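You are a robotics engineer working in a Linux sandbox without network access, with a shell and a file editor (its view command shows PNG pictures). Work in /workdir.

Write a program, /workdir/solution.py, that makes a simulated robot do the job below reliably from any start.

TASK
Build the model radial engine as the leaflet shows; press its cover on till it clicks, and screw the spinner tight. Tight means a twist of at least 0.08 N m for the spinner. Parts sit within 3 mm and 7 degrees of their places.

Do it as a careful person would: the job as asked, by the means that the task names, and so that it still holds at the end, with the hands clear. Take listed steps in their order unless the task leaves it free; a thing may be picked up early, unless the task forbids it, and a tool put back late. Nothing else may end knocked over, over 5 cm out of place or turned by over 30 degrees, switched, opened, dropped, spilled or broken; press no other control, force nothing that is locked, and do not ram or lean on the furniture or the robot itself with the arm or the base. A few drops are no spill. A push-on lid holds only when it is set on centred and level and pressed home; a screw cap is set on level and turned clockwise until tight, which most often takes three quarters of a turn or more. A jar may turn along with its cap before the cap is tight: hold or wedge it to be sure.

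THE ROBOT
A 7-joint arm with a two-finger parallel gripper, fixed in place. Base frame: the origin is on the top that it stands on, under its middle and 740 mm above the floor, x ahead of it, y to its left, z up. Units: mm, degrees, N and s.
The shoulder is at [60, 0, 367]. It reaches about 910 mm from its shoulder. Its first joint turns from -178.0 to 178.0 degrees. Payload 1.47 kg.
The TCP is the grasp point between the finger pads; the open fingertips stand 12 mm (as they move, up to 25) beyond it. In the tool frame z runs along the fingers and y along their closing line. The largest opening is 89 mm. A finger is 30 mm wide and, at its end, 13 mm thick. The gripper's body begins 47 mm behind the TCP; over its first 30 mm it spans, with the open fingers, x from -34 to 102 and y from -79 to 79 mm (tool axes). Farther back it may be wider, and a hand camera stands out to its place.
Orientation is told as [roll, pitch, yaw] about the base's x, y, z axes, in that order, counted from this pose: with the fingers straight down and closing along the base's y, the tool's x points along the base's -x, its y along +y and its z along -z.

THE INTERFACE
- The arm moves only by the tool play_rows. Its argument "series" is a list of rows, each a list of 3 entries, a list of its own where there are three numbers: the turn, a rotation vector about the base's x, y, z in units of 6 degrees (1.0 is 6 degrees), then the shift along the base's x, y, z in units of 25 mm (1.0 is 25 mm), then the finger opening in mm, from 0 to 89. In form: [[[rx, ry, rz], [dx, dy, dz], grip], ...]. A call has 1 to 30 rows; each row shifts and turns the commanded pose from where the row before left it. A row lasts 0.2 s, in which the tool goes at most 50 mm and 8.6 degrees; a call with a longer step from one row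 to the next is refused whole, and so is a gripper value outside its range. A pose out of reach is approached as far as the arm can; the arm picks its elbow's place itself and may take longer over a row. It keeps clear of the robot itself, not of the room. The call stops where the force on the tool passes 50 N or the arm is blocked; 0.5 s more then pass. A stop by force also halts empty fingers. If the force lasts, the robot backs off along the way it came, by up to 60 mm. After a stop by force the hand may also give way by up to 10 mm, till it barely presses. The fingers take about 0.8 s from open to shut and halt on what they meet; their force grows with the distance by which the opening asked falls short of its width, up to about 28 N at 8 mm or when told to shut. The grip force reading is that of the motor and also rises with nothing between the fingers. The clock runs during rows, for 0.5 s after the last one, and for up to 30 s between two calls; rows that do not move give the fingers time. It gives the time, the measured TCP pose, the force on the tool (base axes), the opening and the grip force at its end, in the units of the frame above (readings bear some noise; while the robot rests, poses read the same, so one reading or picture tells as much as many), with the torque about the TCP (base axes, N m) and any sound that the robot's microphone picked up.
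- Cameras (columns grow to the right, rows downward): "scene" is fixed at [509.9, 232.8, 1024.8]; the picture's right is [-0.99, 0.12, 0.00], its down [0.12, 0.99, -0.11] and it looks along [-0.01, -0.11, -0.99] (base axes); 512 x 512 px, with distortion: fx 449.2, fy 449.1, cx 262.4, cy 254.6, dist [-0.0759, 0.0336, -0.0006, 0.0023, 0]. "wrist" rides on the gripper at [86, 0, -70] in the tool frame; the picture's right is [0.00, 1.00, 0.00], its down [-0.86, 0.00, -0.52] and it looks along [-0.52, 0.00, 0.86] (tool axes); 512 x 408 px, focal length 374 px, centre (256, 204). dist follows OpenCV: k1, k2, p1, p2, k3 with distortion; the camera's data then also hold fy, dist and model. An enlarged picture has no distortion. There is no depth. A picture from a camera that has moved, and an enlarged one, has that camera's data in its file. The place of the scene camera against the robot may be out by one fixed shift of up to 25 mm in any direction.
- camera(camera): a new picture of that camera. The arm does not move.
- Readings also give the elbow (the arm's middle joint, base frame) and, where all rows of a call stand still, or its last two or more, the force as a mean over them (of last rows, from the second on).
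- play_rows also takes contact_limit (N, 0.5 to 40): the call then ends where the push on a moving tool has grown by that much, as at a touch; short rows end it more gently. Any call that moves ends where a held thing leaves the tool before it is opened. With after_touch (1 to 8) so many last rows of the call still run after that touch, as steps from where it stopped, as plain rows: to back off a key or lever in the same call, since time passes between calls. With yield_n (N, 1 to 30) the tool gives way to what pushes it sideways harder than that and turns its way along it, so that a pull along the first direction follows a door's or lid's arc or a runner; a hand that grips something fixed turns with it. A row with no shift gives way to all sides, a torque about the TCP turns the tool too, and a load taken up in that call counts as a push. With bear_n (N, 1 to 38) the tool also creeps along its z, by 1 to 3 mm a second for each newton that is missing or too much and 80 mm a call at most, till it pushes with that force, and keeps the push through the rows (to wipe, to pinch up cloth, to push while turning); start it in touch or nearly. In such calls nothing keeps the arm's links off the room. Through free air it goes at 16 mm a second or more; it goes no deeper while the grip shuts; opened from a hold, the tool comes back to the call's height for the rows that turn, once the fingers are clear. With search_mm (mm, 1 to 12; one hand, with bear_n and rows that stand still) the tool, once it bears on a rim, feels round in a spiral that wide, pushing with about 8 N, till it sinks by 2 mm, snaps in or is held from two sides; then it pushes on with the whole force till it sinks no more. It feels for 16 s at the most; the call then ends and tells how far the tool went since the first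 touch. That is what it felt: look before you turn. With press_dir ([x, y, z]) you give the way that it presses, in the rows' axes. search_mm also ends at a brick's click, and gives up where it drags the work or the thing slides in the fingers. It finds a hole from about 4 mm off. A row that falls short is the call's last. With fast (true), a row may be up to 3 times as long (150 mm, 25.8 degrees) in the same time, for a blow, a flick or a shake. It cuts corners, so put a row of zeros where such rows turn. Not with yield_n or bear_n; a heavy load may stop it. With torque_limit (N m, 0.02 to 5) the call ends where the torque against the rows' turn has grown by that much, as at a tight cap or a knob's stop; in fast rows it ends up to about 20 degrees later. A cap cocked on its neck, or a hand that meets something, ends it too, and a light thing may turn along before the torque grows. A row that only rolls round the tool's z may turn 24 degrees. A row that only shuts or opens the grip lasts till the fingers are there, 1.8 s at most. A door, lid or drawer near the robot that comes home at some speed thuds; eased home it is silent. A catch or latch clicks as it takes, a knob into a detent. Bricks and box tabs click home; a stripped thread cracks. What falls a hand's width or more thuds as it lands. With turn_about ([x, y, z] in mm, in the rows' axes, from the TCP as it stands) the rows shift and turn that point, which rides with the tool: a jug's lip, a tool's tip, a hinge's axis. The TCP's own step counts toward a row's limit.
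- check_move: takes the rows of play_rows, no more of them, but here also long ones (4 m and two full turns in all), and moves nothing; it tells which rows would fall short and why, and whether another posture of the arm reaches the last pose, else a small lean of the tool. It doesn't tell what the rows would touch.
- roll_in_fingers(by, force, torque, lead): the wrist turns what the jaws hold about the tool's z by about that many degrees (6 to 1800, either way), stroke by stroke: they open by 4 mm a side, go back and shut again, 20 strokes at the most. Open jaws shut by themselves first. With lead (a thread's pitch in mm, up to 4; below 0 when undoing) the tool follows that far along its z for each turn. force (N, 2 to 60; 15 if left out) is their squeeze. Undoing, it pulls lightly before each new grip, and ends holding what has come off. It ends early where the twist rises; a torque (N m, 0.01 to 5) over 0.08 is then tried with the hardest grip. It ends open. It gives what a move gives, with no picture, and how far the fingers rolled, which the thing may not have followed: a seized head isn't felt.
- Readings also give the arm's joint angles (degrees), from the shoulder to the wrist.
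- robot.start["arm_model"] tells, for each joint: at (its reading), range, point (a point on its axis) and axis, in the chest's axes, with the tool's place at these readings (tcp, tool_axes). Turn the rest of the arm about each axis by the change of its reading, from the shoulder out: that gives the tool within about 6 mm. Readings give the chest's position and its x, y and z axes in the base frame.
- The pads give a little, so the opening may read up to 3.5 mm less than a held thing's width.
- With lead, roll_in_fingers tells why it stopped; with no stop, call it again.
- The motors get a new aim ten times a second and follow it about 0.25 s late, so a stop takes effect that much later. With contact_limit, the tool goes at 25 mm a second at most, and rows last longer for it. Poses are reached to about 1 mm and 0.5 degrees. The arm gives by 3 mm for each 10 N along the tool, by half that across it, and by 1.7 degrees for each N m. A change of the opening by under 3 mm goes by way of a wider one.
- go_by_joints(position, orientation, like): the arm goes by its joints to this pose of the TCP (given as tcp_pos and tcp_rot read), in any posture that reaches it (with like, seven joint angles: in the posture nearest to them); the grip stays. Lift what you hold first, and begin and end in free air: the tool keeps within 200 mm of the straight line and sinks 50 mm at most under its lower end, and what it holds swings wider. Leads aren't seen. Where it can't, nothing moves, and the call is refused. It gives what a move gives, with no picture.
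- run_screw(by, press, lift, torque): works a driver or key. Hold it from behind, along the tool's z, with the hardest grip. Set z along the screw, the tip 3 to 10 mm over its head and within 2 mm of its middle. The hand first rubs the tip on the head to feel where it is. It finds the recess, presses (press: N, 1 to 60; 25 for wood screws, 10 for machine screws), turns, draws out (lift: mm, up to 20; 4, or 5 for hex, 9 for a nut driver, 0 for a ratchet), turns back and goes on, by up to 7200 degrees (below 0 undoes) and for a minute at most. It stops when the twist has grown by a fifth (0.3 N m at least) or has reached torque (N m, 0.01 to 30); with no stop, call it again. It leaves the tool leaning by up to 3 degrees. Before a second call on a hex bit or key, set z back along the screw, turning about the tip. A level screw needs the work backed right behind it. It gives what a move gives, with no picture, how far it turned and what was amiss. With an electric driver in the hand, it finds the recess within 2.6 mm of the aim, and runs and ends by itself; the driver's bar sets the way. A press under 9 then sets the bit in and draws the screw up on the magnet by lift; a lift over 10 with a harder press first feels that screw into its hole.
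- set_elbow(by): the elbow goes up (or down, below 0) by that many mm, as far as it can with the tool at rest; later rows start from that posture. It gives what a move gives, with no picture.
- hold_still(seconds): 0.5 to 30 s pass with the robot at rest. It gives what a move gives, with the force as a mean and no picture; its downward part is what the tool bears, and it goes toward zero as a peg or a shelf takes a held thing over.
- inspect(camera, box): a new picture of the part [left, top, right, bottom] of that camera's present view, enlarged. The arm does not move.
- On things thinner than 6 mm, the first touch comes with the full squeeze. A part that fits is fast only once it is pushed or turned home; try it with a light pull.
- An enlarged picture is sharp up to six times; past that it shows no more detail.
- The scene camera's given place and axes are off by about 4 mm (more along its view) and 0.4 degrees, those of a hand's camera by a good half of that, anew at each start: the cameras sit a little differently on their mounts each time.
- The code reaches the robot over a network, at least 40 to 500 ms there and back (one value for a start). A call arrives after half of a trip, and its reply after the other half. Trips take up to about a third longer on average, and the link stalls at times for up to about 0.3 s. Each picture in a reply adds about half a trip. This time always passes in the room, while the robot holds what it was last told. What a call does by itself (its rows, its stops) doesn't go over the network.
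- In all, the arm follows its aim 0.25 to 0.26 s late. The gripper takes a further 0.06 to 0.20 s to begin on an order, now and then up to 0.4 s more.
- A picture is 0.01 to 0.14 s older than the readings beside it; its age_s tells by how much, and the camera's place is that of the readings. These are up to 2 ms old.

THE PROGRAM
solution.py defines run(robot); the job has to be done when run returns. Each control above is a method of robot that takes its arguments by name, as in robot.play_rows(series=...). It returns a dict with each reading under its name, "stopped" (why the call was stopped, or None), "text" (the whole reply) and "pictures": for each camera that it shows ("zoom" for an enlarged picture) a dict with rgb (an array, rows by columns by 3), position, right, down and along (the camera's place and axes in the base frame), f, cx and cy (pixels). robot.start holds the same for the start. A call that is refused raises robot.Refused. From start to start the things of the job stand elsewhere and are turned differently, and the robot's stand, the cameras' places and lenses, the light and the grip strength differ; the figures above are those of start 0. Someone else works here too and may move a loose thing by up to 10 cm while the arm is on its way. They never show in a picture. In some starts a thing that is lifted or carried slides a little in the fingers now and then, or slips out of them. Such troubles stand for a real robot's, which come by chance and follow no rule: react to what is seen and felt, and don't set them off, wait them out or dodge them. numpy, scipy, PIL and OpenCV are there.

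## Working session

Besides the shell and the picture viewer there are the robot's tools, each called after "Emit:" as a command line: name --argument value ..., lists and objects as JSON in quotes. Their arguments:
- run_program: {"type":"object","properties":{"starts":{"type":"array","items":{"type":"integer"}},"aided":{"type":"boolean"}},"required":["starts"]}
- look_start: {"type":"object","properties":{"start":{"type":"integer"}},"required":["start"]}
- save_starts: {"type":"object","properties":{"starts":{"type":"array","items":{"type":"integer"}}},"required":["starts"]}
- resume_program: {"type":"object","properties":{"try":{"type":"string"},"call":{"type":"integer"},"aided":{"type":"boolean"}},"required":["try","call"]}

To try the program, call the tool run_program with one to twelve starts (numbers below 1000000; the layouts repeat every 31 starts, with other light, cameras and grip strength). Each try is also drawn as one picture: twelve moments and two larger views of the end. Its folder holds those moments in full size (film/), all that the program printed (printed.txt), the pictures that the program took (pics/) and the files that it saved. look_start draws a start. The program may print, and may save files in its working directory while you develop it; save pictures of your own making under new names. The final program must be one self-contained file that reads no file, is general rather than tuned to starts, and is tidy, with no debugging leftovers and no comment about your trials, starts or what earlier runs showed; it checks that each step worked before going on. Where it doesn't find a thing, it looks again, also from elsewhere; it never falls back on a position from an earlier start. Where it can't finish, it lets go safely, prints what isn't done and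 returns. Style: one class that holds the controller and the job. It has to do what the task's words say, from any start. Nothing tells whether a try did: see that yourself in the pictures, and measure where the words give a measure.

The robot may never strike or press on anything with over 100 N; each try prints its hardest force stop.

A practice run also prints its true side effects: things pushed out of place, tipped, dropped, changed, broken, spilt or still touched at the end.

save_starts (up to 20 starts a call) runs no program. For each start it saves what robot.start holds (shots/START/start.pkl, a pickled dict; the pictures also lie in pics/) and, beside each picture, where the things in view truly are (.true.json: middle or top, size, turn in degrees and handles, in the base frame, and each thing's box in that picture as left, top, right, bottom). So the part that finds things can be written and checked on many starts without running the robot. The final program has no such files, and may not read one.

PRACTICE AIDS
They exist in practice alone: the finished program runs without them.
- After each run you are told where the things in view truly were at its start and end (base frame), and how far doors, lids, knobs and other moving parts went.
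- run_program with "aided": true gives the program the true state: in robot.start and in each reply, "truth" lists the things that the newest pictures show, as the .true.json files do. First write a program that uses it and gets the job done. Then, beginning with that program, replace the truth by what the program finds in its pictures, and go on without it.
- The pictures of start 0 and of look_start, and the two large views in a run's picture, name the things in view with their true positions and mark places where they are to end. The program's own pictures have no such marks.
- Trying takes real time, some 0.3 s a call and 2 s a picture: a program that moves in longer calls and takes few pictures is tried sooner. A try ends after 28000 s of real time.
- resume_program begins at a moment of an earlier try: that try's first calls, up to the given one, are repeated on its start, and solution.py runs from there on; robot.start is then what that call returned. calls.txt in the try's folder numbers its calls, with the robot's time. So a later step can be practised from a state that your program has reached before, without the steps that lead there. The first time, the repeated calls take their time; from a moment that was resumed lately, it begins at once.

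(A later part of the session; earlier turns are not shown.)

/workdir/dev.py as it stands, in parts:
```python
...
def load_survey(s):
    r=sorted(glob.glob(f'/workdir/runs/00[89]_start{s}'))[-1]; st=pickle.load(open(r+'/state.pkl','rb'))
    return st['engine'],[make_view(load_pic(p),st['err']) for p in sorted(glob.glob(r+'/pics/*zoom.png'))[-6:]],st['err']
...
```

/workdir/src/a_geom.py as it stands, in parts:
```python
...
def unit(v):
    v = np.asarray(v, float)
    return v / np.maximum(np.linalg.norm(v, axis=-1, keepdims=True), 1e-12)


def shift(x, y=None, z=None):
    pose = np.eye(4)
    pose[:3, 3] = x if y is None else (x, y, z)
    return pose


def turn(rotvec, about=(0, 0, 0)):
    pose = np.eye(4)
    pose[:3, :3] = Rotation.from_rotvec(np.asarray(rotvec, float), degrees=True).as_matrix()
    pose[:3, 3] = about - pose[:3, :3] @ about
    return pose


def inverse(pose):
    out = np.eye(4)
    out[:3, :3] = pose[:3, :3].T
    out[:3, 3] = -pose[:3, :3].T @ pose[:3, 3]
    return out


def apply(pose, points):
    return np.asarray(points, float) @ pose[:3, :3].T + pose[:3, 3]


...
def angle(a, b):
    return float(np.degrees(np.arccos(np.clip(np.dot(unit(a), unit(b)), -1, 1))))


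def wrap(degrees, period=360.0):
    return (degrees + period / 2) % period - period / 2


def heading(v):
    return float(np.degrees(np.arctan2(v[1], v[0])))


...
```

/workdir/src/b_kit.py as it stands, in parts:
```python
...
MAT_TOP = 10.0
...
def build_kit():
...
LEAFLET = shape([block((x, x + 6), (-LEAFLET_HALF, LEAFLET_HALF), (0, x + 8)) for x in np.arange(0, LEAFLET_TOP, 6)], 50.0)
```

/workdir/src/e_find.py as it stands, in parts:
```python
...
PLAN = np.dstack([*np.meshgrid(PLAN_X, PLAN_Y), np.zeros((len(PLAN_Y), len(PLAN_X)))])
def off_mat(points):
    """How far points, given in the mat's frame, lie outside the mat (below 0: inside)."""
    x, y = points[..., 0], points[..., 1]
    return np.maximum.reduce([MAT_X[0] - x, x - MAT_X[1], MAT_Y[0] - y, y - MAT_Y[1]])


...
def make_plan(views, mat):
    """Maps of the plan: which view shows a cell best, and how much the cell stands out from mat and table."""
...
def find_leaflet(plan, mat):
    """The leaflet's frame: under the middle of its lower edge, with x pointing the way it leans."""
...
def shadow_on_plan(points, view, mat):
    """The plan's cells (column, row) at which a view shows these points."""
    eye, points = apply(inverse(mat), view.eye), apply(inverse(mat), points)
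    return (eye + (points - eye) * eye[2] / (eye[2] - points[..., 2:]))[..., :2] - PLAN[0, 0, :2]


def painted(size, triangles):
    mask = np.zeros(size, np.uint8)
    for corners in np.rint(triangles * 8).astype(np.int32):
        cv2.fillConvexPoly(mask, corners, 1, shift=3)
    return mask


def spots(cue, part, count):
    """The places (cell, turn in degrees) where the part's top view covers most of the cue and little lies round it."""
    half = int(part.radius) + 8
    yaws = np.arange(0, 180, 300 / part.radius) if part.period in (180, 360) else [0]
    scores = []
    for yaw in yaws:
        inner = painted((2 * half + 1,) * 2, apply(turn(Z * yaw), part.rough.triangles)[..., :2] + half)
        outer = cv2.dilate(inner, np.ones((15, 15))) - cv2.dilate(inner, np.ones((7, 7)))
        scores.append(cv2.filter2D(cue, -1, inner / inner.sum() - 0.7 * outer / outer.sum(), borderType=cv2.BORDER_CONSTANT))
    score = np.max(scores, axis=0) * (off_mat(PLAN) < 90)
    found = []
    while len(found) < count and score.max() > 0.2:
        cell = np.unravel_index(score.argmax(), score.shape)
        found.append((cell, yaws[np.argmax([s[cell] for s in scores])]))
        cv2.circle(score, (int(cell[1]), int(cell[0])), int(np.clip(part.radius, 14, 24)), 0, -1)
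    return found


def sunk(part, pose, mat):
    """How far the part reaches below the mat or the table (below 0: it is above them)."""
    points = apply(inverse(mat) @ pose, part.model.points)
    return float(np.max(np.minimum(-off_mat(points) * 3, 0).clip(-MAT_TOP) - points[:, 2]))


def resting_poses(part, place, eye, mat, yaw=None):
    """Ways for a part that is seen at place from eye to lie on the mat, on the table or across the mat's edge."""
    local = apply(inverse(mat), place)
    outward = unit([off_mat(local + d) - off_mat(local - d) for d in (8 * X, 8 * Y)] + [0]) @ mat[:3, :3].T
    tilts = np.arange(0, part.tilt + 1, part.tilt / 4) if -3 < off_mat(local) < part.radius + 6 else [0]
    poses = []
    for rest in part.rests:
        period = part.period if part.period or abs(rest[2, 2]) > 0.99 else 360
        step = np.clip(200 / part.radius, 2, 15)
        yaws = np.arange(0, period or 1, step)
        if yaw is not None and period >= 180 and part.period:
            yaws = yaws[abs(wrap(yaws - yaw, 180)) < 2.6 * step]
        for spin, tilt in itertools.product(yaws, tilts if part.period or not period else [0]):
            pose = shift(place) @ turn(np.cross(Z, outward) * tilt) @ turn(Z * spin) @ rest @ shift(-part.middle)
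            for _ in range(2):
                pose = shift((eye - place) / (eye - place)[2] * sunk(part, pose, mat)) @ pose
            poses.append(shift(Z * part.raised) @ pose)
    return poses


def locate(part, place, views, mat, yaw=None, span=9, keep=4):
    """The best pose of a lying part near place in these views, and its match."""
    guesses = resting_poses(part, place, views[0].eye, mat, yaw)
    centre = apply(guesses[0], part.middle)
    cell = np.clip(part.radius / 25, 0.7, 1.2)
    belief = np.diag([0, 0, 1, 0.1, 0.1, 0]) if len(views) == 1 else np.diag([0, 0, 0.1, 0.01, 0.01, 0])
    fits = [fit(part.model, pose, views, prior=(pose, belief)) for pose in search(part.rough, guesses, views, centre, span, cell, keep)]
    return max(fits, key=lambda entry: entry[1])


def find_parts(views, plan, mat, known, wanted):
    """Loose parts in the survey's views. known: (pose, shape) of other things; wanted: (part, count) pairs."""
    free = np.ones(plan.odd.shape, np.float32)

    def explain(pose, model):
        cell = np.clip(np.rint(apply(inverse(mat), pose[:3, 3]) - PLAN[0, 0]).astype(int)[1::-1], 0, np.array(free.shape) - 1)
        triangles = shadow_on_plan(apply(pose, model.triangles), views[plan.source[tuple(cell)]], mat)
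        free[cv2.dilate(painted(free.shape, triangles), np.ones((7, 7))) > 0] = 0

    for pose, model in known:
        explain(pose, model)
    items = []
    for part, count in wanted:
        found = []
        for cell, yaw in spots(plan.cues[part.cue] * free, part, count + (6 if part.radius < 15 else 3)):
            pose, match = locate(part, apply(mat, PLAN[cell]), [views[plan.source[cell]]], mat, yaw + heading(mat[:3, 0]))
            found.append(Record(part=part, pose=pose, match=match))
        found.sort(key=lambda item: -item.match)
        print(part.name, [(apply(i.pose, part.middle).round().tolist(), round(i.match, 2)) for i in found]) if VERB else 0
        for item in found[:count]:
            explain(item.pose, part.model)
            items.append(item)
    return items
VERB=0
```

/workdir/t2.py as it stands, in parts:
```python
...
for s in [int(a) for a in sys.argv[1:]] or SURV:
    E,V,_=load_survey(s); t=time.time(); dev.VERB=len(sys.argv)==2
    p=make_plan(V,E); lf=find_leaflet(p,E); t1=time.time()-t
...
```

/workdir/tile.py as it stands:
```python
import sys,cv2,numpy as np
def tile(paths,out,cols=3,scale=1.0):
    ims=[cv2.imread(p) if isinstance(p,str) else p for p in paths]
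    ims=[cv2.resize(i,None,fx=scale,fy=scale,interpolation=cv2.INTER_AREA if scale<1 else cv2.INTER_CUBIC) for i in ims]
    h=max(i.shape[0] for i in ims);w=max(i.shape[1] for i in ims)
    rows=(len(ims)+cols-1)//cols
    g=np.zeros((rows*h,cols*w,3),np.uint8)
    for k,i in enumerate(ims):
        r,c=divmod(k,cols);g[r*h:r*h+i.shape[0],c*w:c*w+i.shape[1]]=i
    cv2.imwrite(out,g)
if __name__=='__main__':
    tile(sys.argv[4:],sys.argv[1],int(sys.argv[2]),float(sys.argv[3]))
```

```bash
cd /workdir && python3 - <<'E'
s=open('src/e_find.py').read()
a=s.index('def resting_poses'); b=s.index('def locate')
s=s[:a]+'''def resting_poses(part, place, eye, mat, yaw=None):
    """Ways for a part that is seen at place from eye to lie on the mat, on the table or across the mat's edge."""
    local = apply(inverse(mat), place)
    outside = off_mat(local)
    outward = unit([off_mat(local + d) - off_mat(local - d) for d in (8 * X, 8 * Y)] + [0]) @ mat[:3, :3].T
    stances = [(0, MAT_TOP + height) for height in {0, part.raised} if outside < 10] + [(0, 0)] * int(outside > -5)
    if -8 < outside < part.radius + 8:
        stances += [(part.tilt * share, 0) for share in (0.3, 0.55, 0.8, 1)]
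    step = np.clip(200 / part.radius, 2, 15)
    poses = []
    for rest in part.rests:
        rolled = not part.period and abs(rest[2, 2]) < 0.5
        yaws = np.arange(0, 360 if rolled else part.period or 1, step)
        if yaw is not None:
            yaws = yaws[abs(wrap(yaws - yaw, 180)) < 2.1 * step]
        for spin, (tilt, floor) in itertools.product(yaws, stances):
            if not (rolled and tilt):
                pose = shift(place) @ turn(np.cross(Z, outward) * tilt) @ turn(Z * spin) @ rest @ shift(-part.middle)
                rise = floor - apply(pose, part.rough.points)[:, 2].min()
                poses.append(shift((eye - place) / (eye - place)[2] * rise) @ pose)
    return poses


'''+s[b:]
s=s.replace('''    return max(fits, key=lambda entry: entry[1])
''','''    return max(fits, key=lambda entry: entry[1] - 0.01 * abs(sunk(part, entry[0], mat)) * (not part.raised))
''')
s=s.replace("found.append((cell, yaws[np.argmax([s[cell] for s in scores])]))","found.append((cell, yaws[np.argmax([s[cell] for s in scores])], float(score[cell])))")
s=s.replace('''        for cell, yaw in spots(plan.cues[part.cue] * free, part, count + (6 if part.radius < 15 else 3)):
            pose, match = locate(part, apply(mat, PLAN[cell]), [views[plan.source[cell]]], mat, yaw + heading(mat[:3, 0]))
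            found.append(Record(part=part, pose=pose, match=match))
        found.sort(key=lambda item: -item.match)
''','''        for cell, yaw, score in spots(plan.cues[part.cue] * free, part, count + (5 if part.radius < 15 else 2)):
            yaw = yaw + heading(mat[:3, 0]) if part.name in ("cylinder", "propeller") else None
            pose, match = locate(part, apply(mat, PLAN[cell]), [views[plan.source[cell]]], mat, yaw)
            found.append(Record(part=part, pose=pose, match=match, score=score))
        found.sort(key=lambda item: -item.match - item.score)
''')
s=s.replace("round(i.match, 2)) for i in found]) if VERB else 0","round(angle(i.pose[:3,2],Z)), round(i.match, 2),round(i.score,2)) for i in found]) if VERB and part.radius<VERB else 0")
open('src/e_find.py','w').write(s)
E
sed -i 's/dev.VERB=len(sys.argv)==2/dev.VERB=13/; s/>3 or abs(dy)>5 or abs(th\[.tilt.\]-angle(i.pose\[:3,2\],Z))>8/>3 or abs(dy)>5 or abs(th["tilt"]-angle(i.pose[:3,2],Z))>15/' t2.py
(python3 t2.py 1 2 3 4 7 > /tmp/o1 &  python3 t2.py 9 10 11 12 13 15 > /tmp/o2; wait); cat /tmp/o1 /tmp/o2 | sed 's/\.0,/,/g; s/\.0\]/]/g' | cut -c1-330
```

```text
hub plate [([527, -15, 19], 9, 0.89, 0.98), ([619, 275, 4], 2, 0.31, 0.7), ([120, -133, 2], 1, 0.04, 0.52), ([126, -3, 2], 2, 0.05, 0.48), ([126, -7, 2], 1, 0.05, 0.44), ([127, -27, 2], 3, 0.06, 0.42)]
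large gear [([618, 273, 5], 1, 0.65, 0.85), ([606, 227, 15], 3, 0.22, 0.76), ([557, 203, 19], 92, 0.22, 0.73), ([434, 262, 10], 61, 0.35, 0.48), ([128, -135, 9], 90, 0.08, 0.59), ([128, 9, 9], 89, 0.08, 0.48)]
small gear [([608, 227, 15], 1, 0.59, 0.99), ([556, 206, 15], 3, 0.57, 0.98), ([492, -59, 15], 2, 0.57, 0.71), ([439, 261, 7], 70, 0.53, 0.43), ([782, 243, 17], 87, 0.4, 0.5), ([792, 237, 17], 85, 0.37, 0.46), ([694, 237, 17], 85, 0.37, 0.42), ([749, 243, 17], 89, 0.31, 0.45)]
1 leaflet [245. -27. -10.] yaw 5.00 tilt 0.00 4.2 31.9 18
   cylinder [221, 63, 21] [-1.41 -0.59 -5.24] 1 tilt 0 10 0.36
    ex0.63 ig0.66 pr0.76 ho0.55 sp0.81 co0.67 cy0.42 cy0.40 cy0.39 cy0.39 cy0.36 cy0.42 cy0.41 hu0.89 la0.65 sm0.59 sm0.57 sm0.57
hub plate [([476, -68, 12], 7, 0.88, 1.0), ([392, 190, 12], 9, 0.31, 0.77), ([82, 242, 2], 0, 0.13, 0.62), ([81, -157, 2], 2, 0.14, 0.58), ([667, 190, 12], 4, 0.16, 0.5), ([99, -131, 2], 1, 0.04, 0.61)]
large gear [([393, 187, 15], 2, 0.59, 0.96), ([671, 189, 15], 8, 0.32, 0.81), ([618, 168, 15], 5, 0.23, 0.76), ([90, 246, 9], 89, 0.31, 0.67), ([807, -31, 5], 5, 0.29, 0.61), ([111, -123, 9], 89, 0.15, 0.64)]
small gear [([807, -28, 5], 1, 0.58, 0.96), ([620, 168, 15], 6, 0.4, 1.0), ([670, 187, 15], 5, 0.43, 0.94), ([175, 101, 8], 63, 0.58, 0.55), ([644, 187, 17], 93, 0.38, 0.62), ([699, 192, 17], 88, 0.31, 0.57), ([98, 37, 7], 89, 0.11, 0.65), ([98, -39, 7], 87, 0.12, 0.53)]
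2 leaflet [233.  -2. -10.] yaw 3.00 tilt 0.00 3.7 44.1 18
   hub plate [476, -65, 19] [-0.47 -2.66 -7.13] 0 tilt 0 7 0.88
    ex0.67 ig0.65 pr0.75 ho0.71 sp0.76 co0.65 cy0.34 cy0.36 cy0.35 cy0.34 cy0.39 cy0.37 cy0.26 hu0.88 la0.59 sm0.58 sm0.40 sm0.43
hub plate [([475, -68, 12], 9, 0.89, 0.99), ([327, 53, 12], 7, 0.3, 0.63), ([82, 242, 2], 1, 0.12, 0.64), ([82, -157, 2], 1, 0.13, 0.58), ([99, -132, 2], 2, 0.05, 0.61), ([82, 194, 2], 1, 0.08, 0.5)]
large gear [([330, 53, 15], 2, 0.6, 1.0), ([675, 217, 10], 25, 0.31, 0.71), ([600, 150, 15], 5, 0.29, 0.73), ([90, 245, 9], 90, 0.31, 0.69), ([291, 20, 19], 86, 0.26, 0.63), ([111, -123, 9], 89, 0.14, 0.64)]
small gear [([292, 17, 15], 7, 0.64, 1.0), ([673, 221, 5], 3, 0.62, 0.93), ([600, 147, 15], 2, 0.54, 0.99), ([643, 186, 17], 86, 0.35, 0.52), ([98, -38, 7], 85, 0.14, 0.72), ([699, 192, 17], 88, 0.32, 0.51), ([98, 36, 7], 88, 0.12, 0.67), ([98, -51, 7], 87, 0.13, 0.51)]
3 leaflet [235. -59. -10.] yaw -7.00 tilt 0.00 3.9 27.5 18
   cylinder [163, 82, 19] [-0.61 -2.03 -3.47] -3 tilt 18 9 0.25
   cylinder [256, 223, 17] [ 1.09 -3.05  2.47] 0 tilt 13 19 0.41
   hub plate [476, -65, 19] [-0.52 -2.84 -7.2 ] 0 tilt 0 9 0.89
    ex0.68 ig0.61 pr0.75 ho0.63 sp0.70 co0.67 cy0.43 cy0.36 cy0.41 cy0.40 cy0.41 cy0.37 cy0.25 hu0.89 la0.60 sm0.64 sm0.62 sm0.54
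hub plate [([476, 133, 12], 6, 0.85, 1.0), ([586, 197, 12], 4, 0.21, 0.57), ([92, 207, 2], 0, 0.08, 0.57), ([110, 22, 2], 2, 0.08, 0.49), ([103, 88, 2], 2, 0.07, 0.49), ([101, 119, 2], 3, 0.05, 0.49)]
large gear [([585, 198, 15], 7, 0.54, 0.96), ([384, 172, 15], 2, 0.24, 0.7), ([543, 205, 20], 83, 0.23, 0.67), ([798, 344, 5], 3, 0.24, 0.57), ([104, 206, 9], 92, 0.15, 0.57), ([111, 132, 9], 90, 0.09, 0.51)]
small gear [([385, 171, 15], 13, 0.53, 1.0), ([547, 204, 15], 2, 0.52, 1.0), ([795, 344, 6], 4, 0.51, 0.91), ([82, 214, 7], 91, 0.52, 0.59), ([643, 387, 17], 93, 0.35, 0.65), ([731, 389, 17], 93, 0.4, 0.57), ([82, 214, 7], 89, 0.51, 0.45), ([749, 388, 17], 89, 0.33, 0.55)]
4 leaflet [229. -17. -10.] yaw -1.00 tilt 0.00 3.7 28.5 18
   hub plate [476, 135, 19] [-0.2  -2.15 -7.02] 0 tilt 0 6 0.85
    ex0.66 ig0.60 pr0.75 ho0.74 sp0.77 co0.62 cy0.38 cy0.40 cy0.36 cy0.38 cy0.36 cy0.32 cy0.24 hu0.85 la0.54 sm0.53 sm0.52 sm0.51
hub plate [([477, -68, 12], 6, 0.87, 1.0), ([601, 238, 2], 2, 0.27, 0.72), ([83, 241, 2], 1, 0.12, 0.63), ([83, -158, 2], 0, 0.14, 0.58), ([100, -132, 2], 2, 0.05, 0.63), ([83, 193, 2], 0, 0.07, 0.52)]
large gear [([603, 234, 5], 1, 0.59, 1.0), ([90, -162, 9], 90, 0.45, 0.6), ([91, 245, 9], 91, 0.31, 0.66), ([112, -125, 9], 90, 0.15, 0.66), ([811, -77, 5], 2, 0.26, 0.54), ([102, 195, 9], 90, 0.07, 0.54)]
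small gear [([811, -74, 6], 0, 0.59, 0.92), ([586, 114, 15], 10, 0.45, 0.92), ([732, 187, 17], 93, 0.39, 0.6), ([700, 192, 17], 89, 0.32, 0.59), ([742, 188, 17], 86, 0.35, 0.56), ([108, -141, 7], 85, 0.18, 0.53), ([100, -51, 7], 89, 0.14, 0.52), ([99, 37, 7], 88, 0.11, 0.52)]
7 leaflet [241.  -2. -10.] yaw 4.00 tilt 0.00 3.7 29.5 18
   small gear [698, -101, 15] [112.63  26.84  -9.38] 0 tilt 0 0 0.59
   hub plate [476, -65, 19] [ 0.51 -2.84 -7.12] 0 tilt 0 6 0.87
    ex0.67 ig0.53 pr0.76 ho0.50 sp0.76 co0.55 cy0.37 cy0.37 cy0.37 cy0.36 cy0.36 cy0.31 cy0.31 hu0.87 la0.59 sm0.59 sm0.45 sm0.39
hub plate [([475, 34, 19], 4, 0.77, 1.0), ([576, 279, 12], 2, 0.15, 0.87), ([81, 219, 2], 1, 0.14, 0.62), ([109, -39, 2], 2, 0.08, 0.49), ([81, 210, 2], 1, 0.08, 0.49), ([81, 189, 2], 0, 0.07, 0.49)]
large gear [([573, 280, 15], 8, 0.4, 0.95), ([84, 226, 9], 90, 0.49, 0.65), ([752, 261, 15], 4, 0.21, 0.87), ([364, 103, 15], 3, 0.21, 0.84), ([655, 146, 15], 2, 0.25, 0.74), ([688, 291, 20], 84, 0.27, 0.61)]
small gear [([750, 261, 15], 9, 0.48, 0.99), ([364, 105, 15], 8, 0.42, 1.0), ([658, 147, 15], 2, 0.36, 1.0), ([480, 315, 8], 68, 0.56, 0.59), ([642, 292, 17], 92, 0.27, 0.71), ([667, 292, 17], 92, 0.29, 0.65), ([699, 292, 17], 89, 0.29, 0.64), ([729, 285, 17], 85, 0.3, 0.62)]
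9 leaflet [224. -28. -10.] yaw -1.00 tilt 0.00 4.2 31.0 18
   cylinder [158, 322, 11] [ 1.79 -2.42  0.94] 1 tilt 90 101 0.29
    ex0.51 ig0.56 pr0.69 ho0.44 sp0.74 co0.56 cy0.38 cy0.31 cy0.29 cy0.28 cy0.28 cy0.30 cy0.29 hu0.77 la0.40 sm0.48 sm0.42 sm0.36
hub plate [([475, 34, 19], 5, 0.8, 1.0), ([398, 312, 19], 1, 0.15, 0.75), ([80, 218, 2], 1, 0.14, 0.62), ([81, 188, 2], 1, 0.08, 0.53), ([81, 143, 2], 1, 0.07, 0.49), ([81, 164, 2], 0, 0.07, 0.49)]
large gear [([398, 312, 10], 49, 0.41, 0.92), ([347, 58, 15], 6, 0.23, 0.87), ([88, 224, 9], 90, 0.44, 0.65), ([489, 86, 15], 2, 0.24, 0.7), ([448, 334, 9], 89, 0.26, 0.67), ([668, 289, 15], 4, 0.29, 0.6)]
small gear [([489, 88, 15], 4, 0.46, 1.0), ([450, 336, 6], 1, 0.45, 0.95), ([350, 57, 15], 7, 0.31, 1.0), ([740, 287, 16], 95, 0.39, 0.57), ([666, 288, 17], 88, 0.26, 0.67), ([729, 289, 17], 88, 0.35, 0.56), ([698, 292, 17], 89, 0.28, 0.63), ([682, 290, 15], 1, 0.27, 0.54)]
10 leaflet [242. -31. -10.] yaw 6.00 tilt 0.00 3.8 47.2 18
   cylinder [402, 256, 21] [-2.5  -1.08 -1.61] 2 tilt 0 3 0.3
    ex0.54 ig0.52 pr0.62 ho0.57 sp0.80 co0.59 cy0.35 cy0.30 cy0.34 cy0.34 cy0.33 cy0.34 cy0.30 hu0.80 la0.41 sm0.46 sm0.45 sm0.31
hub plate [([219, -454, 12], 7, 0.87, 1.0), ([417, -403, 12], 2, 0.13, 0.71), ([110, -84, 2], 4, 0.1, 0.63), ([83, -105, 2], 3, 0.11, 0.61), ([110, -66, 2], 3, 0.09, 0.48), ([109, -56, 2], 3, 0.05, 0.48)]
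large gear [([416, -404, 16], 6, 0.51, 0.98), ([119, -92, 10], 77, 0.55, 0.66), ([273, -227, 15], 5, 0.27, 0.8), ([195, -309, 19], 90, 0.23, 0.73), ([120, -72, 10], 81, 0.3, 0.49), ([94, -112, 9], 91, 0.12, 0.64)]
small gear [([276, -228, 15], 5, 0.47, 1.0), ([188, -306, 15], 8, 0.45, 1.0), ([621, -424, 5], 2, 0.51, 0.79), ([17, -109, 7], 87, 0.18, 0.65), ([16, -109, 7], 86, 0.18, 0.63), ([1, -113, 6], 95, 0.16, 0.58), ([44, -112, 7], 89, 0.09, 0.62), ([62, -114, 7], 86, 0.11, 0.6)]
11 leaflet [241. -12. -10.] yaw -1.00 tilt 0.00 3.7 28.4 18
   small gear [621, -424, 5] [-0.29  0.04  0.16] 0 tilt 180 2 0.51
   hub plate [220, -453, 19] [-0.97 -1.28 -7.1 ] 0 tilt 0 7 0.87
    ex0.67 ig0.56 pr0.72 ho0.67 sp0.79 co0.65 cy0.41 cy0.39 cy0.36 cy0.40 cy0.35 cy0.37 cy0.36 hu0.87 la0.51 sm0.47 sm0.45 sm0.51
hub plate [([526, -67, 12], 9, 0.88, 0.99), ([507, -129, 2], 3, 0.19, 0.72), ([829, 181, 7], 28, 0.23, 0.43), ([120, -122, 2], 2, 0.06, 0.45), ([121, -49, 2], 3, 0.05, 0.43), ([122, -33, 2], 2, 0.06, 0.41)]
large gear [([508, -123, 11], 41, 0.62, 0.97), ([833, 177, 9], 89, 0.35, 0.66), ([724, 47, 15], 0, 0.27, 0.58), ([332, 203, 8], 18, 0.27, 0.49), ([130, -130, 9], 90, 0.04, 0.52), ([122, -49, 9], 88, 0.09, 0.47)]
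small gear [([726, 48, 15], 0, 0.69, 0.98), ([335, 202, 15], 1, 0.56, 0.67), ([834, 180, 7], 90, 0.39, 0.78), ([225, 106, 8], 63, 0.57, 0.53), ([781, 190, 17], 87, 0.41, 0.5), ([194, 117, 7], 82, 0.29, 0.56), ([693, 188, 16], 94, 0.38, 0.46), ([717, 193, 17], 89, 0.28, 0.47)]
12 leaflet [217.   8. -10.] yaw -1.00 tilt 0.00 3.7 29.7 18
   cylinder [210, 128, 18] [3.88 0.83 1.93] -5 tilt 28 108 0.36
   hub plate [526, -65, 19] [ 0.09 -1.95 -7.17] 0 tilt 0 9 0.88
    ex0.64 ig0.59 pr0.72 ho0.57 sp0.77 co0.68 cy0.44 cy0.37 cy0.40 cy0.41 cy0.38 cy0.43 cy0.36 hu0.88 la0.62 sm0.69 sm0.56 sm0.39
hub plate [([526, 34, 12], 7, 0.88, 0.99), ([382, 264, 12], 3, 0.26, 0.64), ([606, 191, 19], 2, 0.21, 0.39), ([383, 266, 19], 7, 0.16, 0.38), ([118, -75, 2], 1, 0.06, 0.4), ([123, -23, 2], 1, 0.05, 0.36)]
large gear [([385, 262, 15], 2, 0.56, 1.0), ([610, 191, 15], 7, 0.26, 0.77), ([780, 122, 15], 4, 0.26, 0.67), ([621, 325, 5], 5, 0.28, 0.63), ([124, -89, 9], 89, 0.06, 0.48), ([127, 27, 9], 90, 0.09, 0.42)]
small gear [([780, 125, 16], 2, 0.59, 1.0), ([608, 189, 15], 4, 0.58, 0.99), ([622, 326, 5], 2, 0.5, 0.92), ([743, 294, 17], 89, 0.39, 0.67), ([793, 288, 17], 85, 0.39, 0.57), ([782, 288, 17], 88, 0.38, 0.54), ([536, 314, 7], 87, 0.27, 0.4), ([393, 274, 17], 89, 0.2, 0.41)]
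13 leaflet [255. -56. -10.] yaw 11.00 tilt 0.00 4.2 30.1 18
   hub plate [526, 35, 19] [ 0.4  -1.42 -7.12] 0 tilt 0 7 0.88
    ex0.64 ig0.57 pr0.70 ho0.70 sp0.74 co0.63 cy0.37 cy0.34 cy0.41 cy0.37 cy0.34 cy0.29 cy0.35 hu0.88 la0.56 sm0.59 sm0.58 sm0.50
hub plate [([526, 33, 12], 5, 0.8, 1.0), ([356, 156, 12], 3, 0.17, 0.65), ([735, 291, 12], 8, 0.24, 0.39), ([609, 216, 19], 3, 0.14, 0.38), ([120, -83, 2], 0, 0.03, 0.42), ([125, -7, 2], 1, 0.05, 0.4)]
large gear [([356, 157, 15], 2, 0.48, 1.0), ([434, 155, 15], 7, 0.28, 0.78), ([604, 215, 20], 83, 0.21, 0.76), ([702, 286, 19], 95, 0.29, 0.48), ([721, 289, 19], 87, 0.21, 0.51), ([127, -84, 9], 90, 0.06, 0.47)]
small gear [([436, 156, 15], 7, 0.45, 1.0), ([607, 218, 15], 3, 0.44, 1.0), ([720, -10, 15], 5, 0.4, 0.74), ([694, 287, 17], 93, 0.33, 0.68), ([792, 287, 17], 85, 0.4, 0.6), ([750, 293, 17], 89, 0.31, 0.65), ([718, 292, 17], 91, 0.28, 0.64), ([735, 291, 15], 1, 0.28, 0.6)]
15 leaflet [238. -39. -10.] yaw -5.00 tilt 0.00 3.6 23.2 18
   hub plate [526, 35, 19] [ 0.16 -1.98 -6.72] 0 tilt 0 5 0.8
    ex0.61 ig0.58 pr0.67 ho0.44 sp0.64 co0.50 cy0.38 cy0.33 cy0.33 cy0.30 cy0.33 cy0.32 cy0.29 hu0.80 la0.48 sm0.45 sm0.44 sm0.40
```

```bash
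cd /workdir && python3 - <<'E'
from dev import *
E,V,_=load_survey(7); p=make_plan(V,E)
c=(apply(inverse(E),[698,-101,10])-PLAN[0,0]).astype(int); sl=np.s_[c[1]-40:c[1]+40,c[0]-40:c[0]+40]
print(np.nonzero(p.odd.mean(0)>0.85)[0]-200, spots(p.cues['busy'],build_kit()['small gear'],60)[:0])
K=build_kit(); S=spots(p.cues['busy']*(np.hypot(*(PLAN[...,:2]-PLAN[c[1],c[0],:2]).transpose(2,0,1))<30),K['small gear'],2); print(S)
lf=find_leaflet(p,E)
cell=np.clip(np.rint(apply(inverse(E), lf[:3, 3]) - PLAN[0, 0]).astype(int)[1::-1], 0, np.array(p.odd.shape) - 1)
m=painted(p.odd.shape,shadow_on_plan(apply(lf,LEAFLET.triangles),V[p.source[tuple(cell)]],E)); print(m[c[1],c[0]], m.sum(), p.source[tuple(cell)])
E
```

```text
[-200 -199 -198 -197 -196 -195 -194 -193 -192 -191 -190 -189 -188 -187 -186 -185 -184 -183 -182 -181 -180] []
[((np.int64(630), np.int64(346)), 0, 0.684795081615448), ((np.int64(639), np.int64(371)), 0, 0.4997762441635132)]
0 42468 3
```

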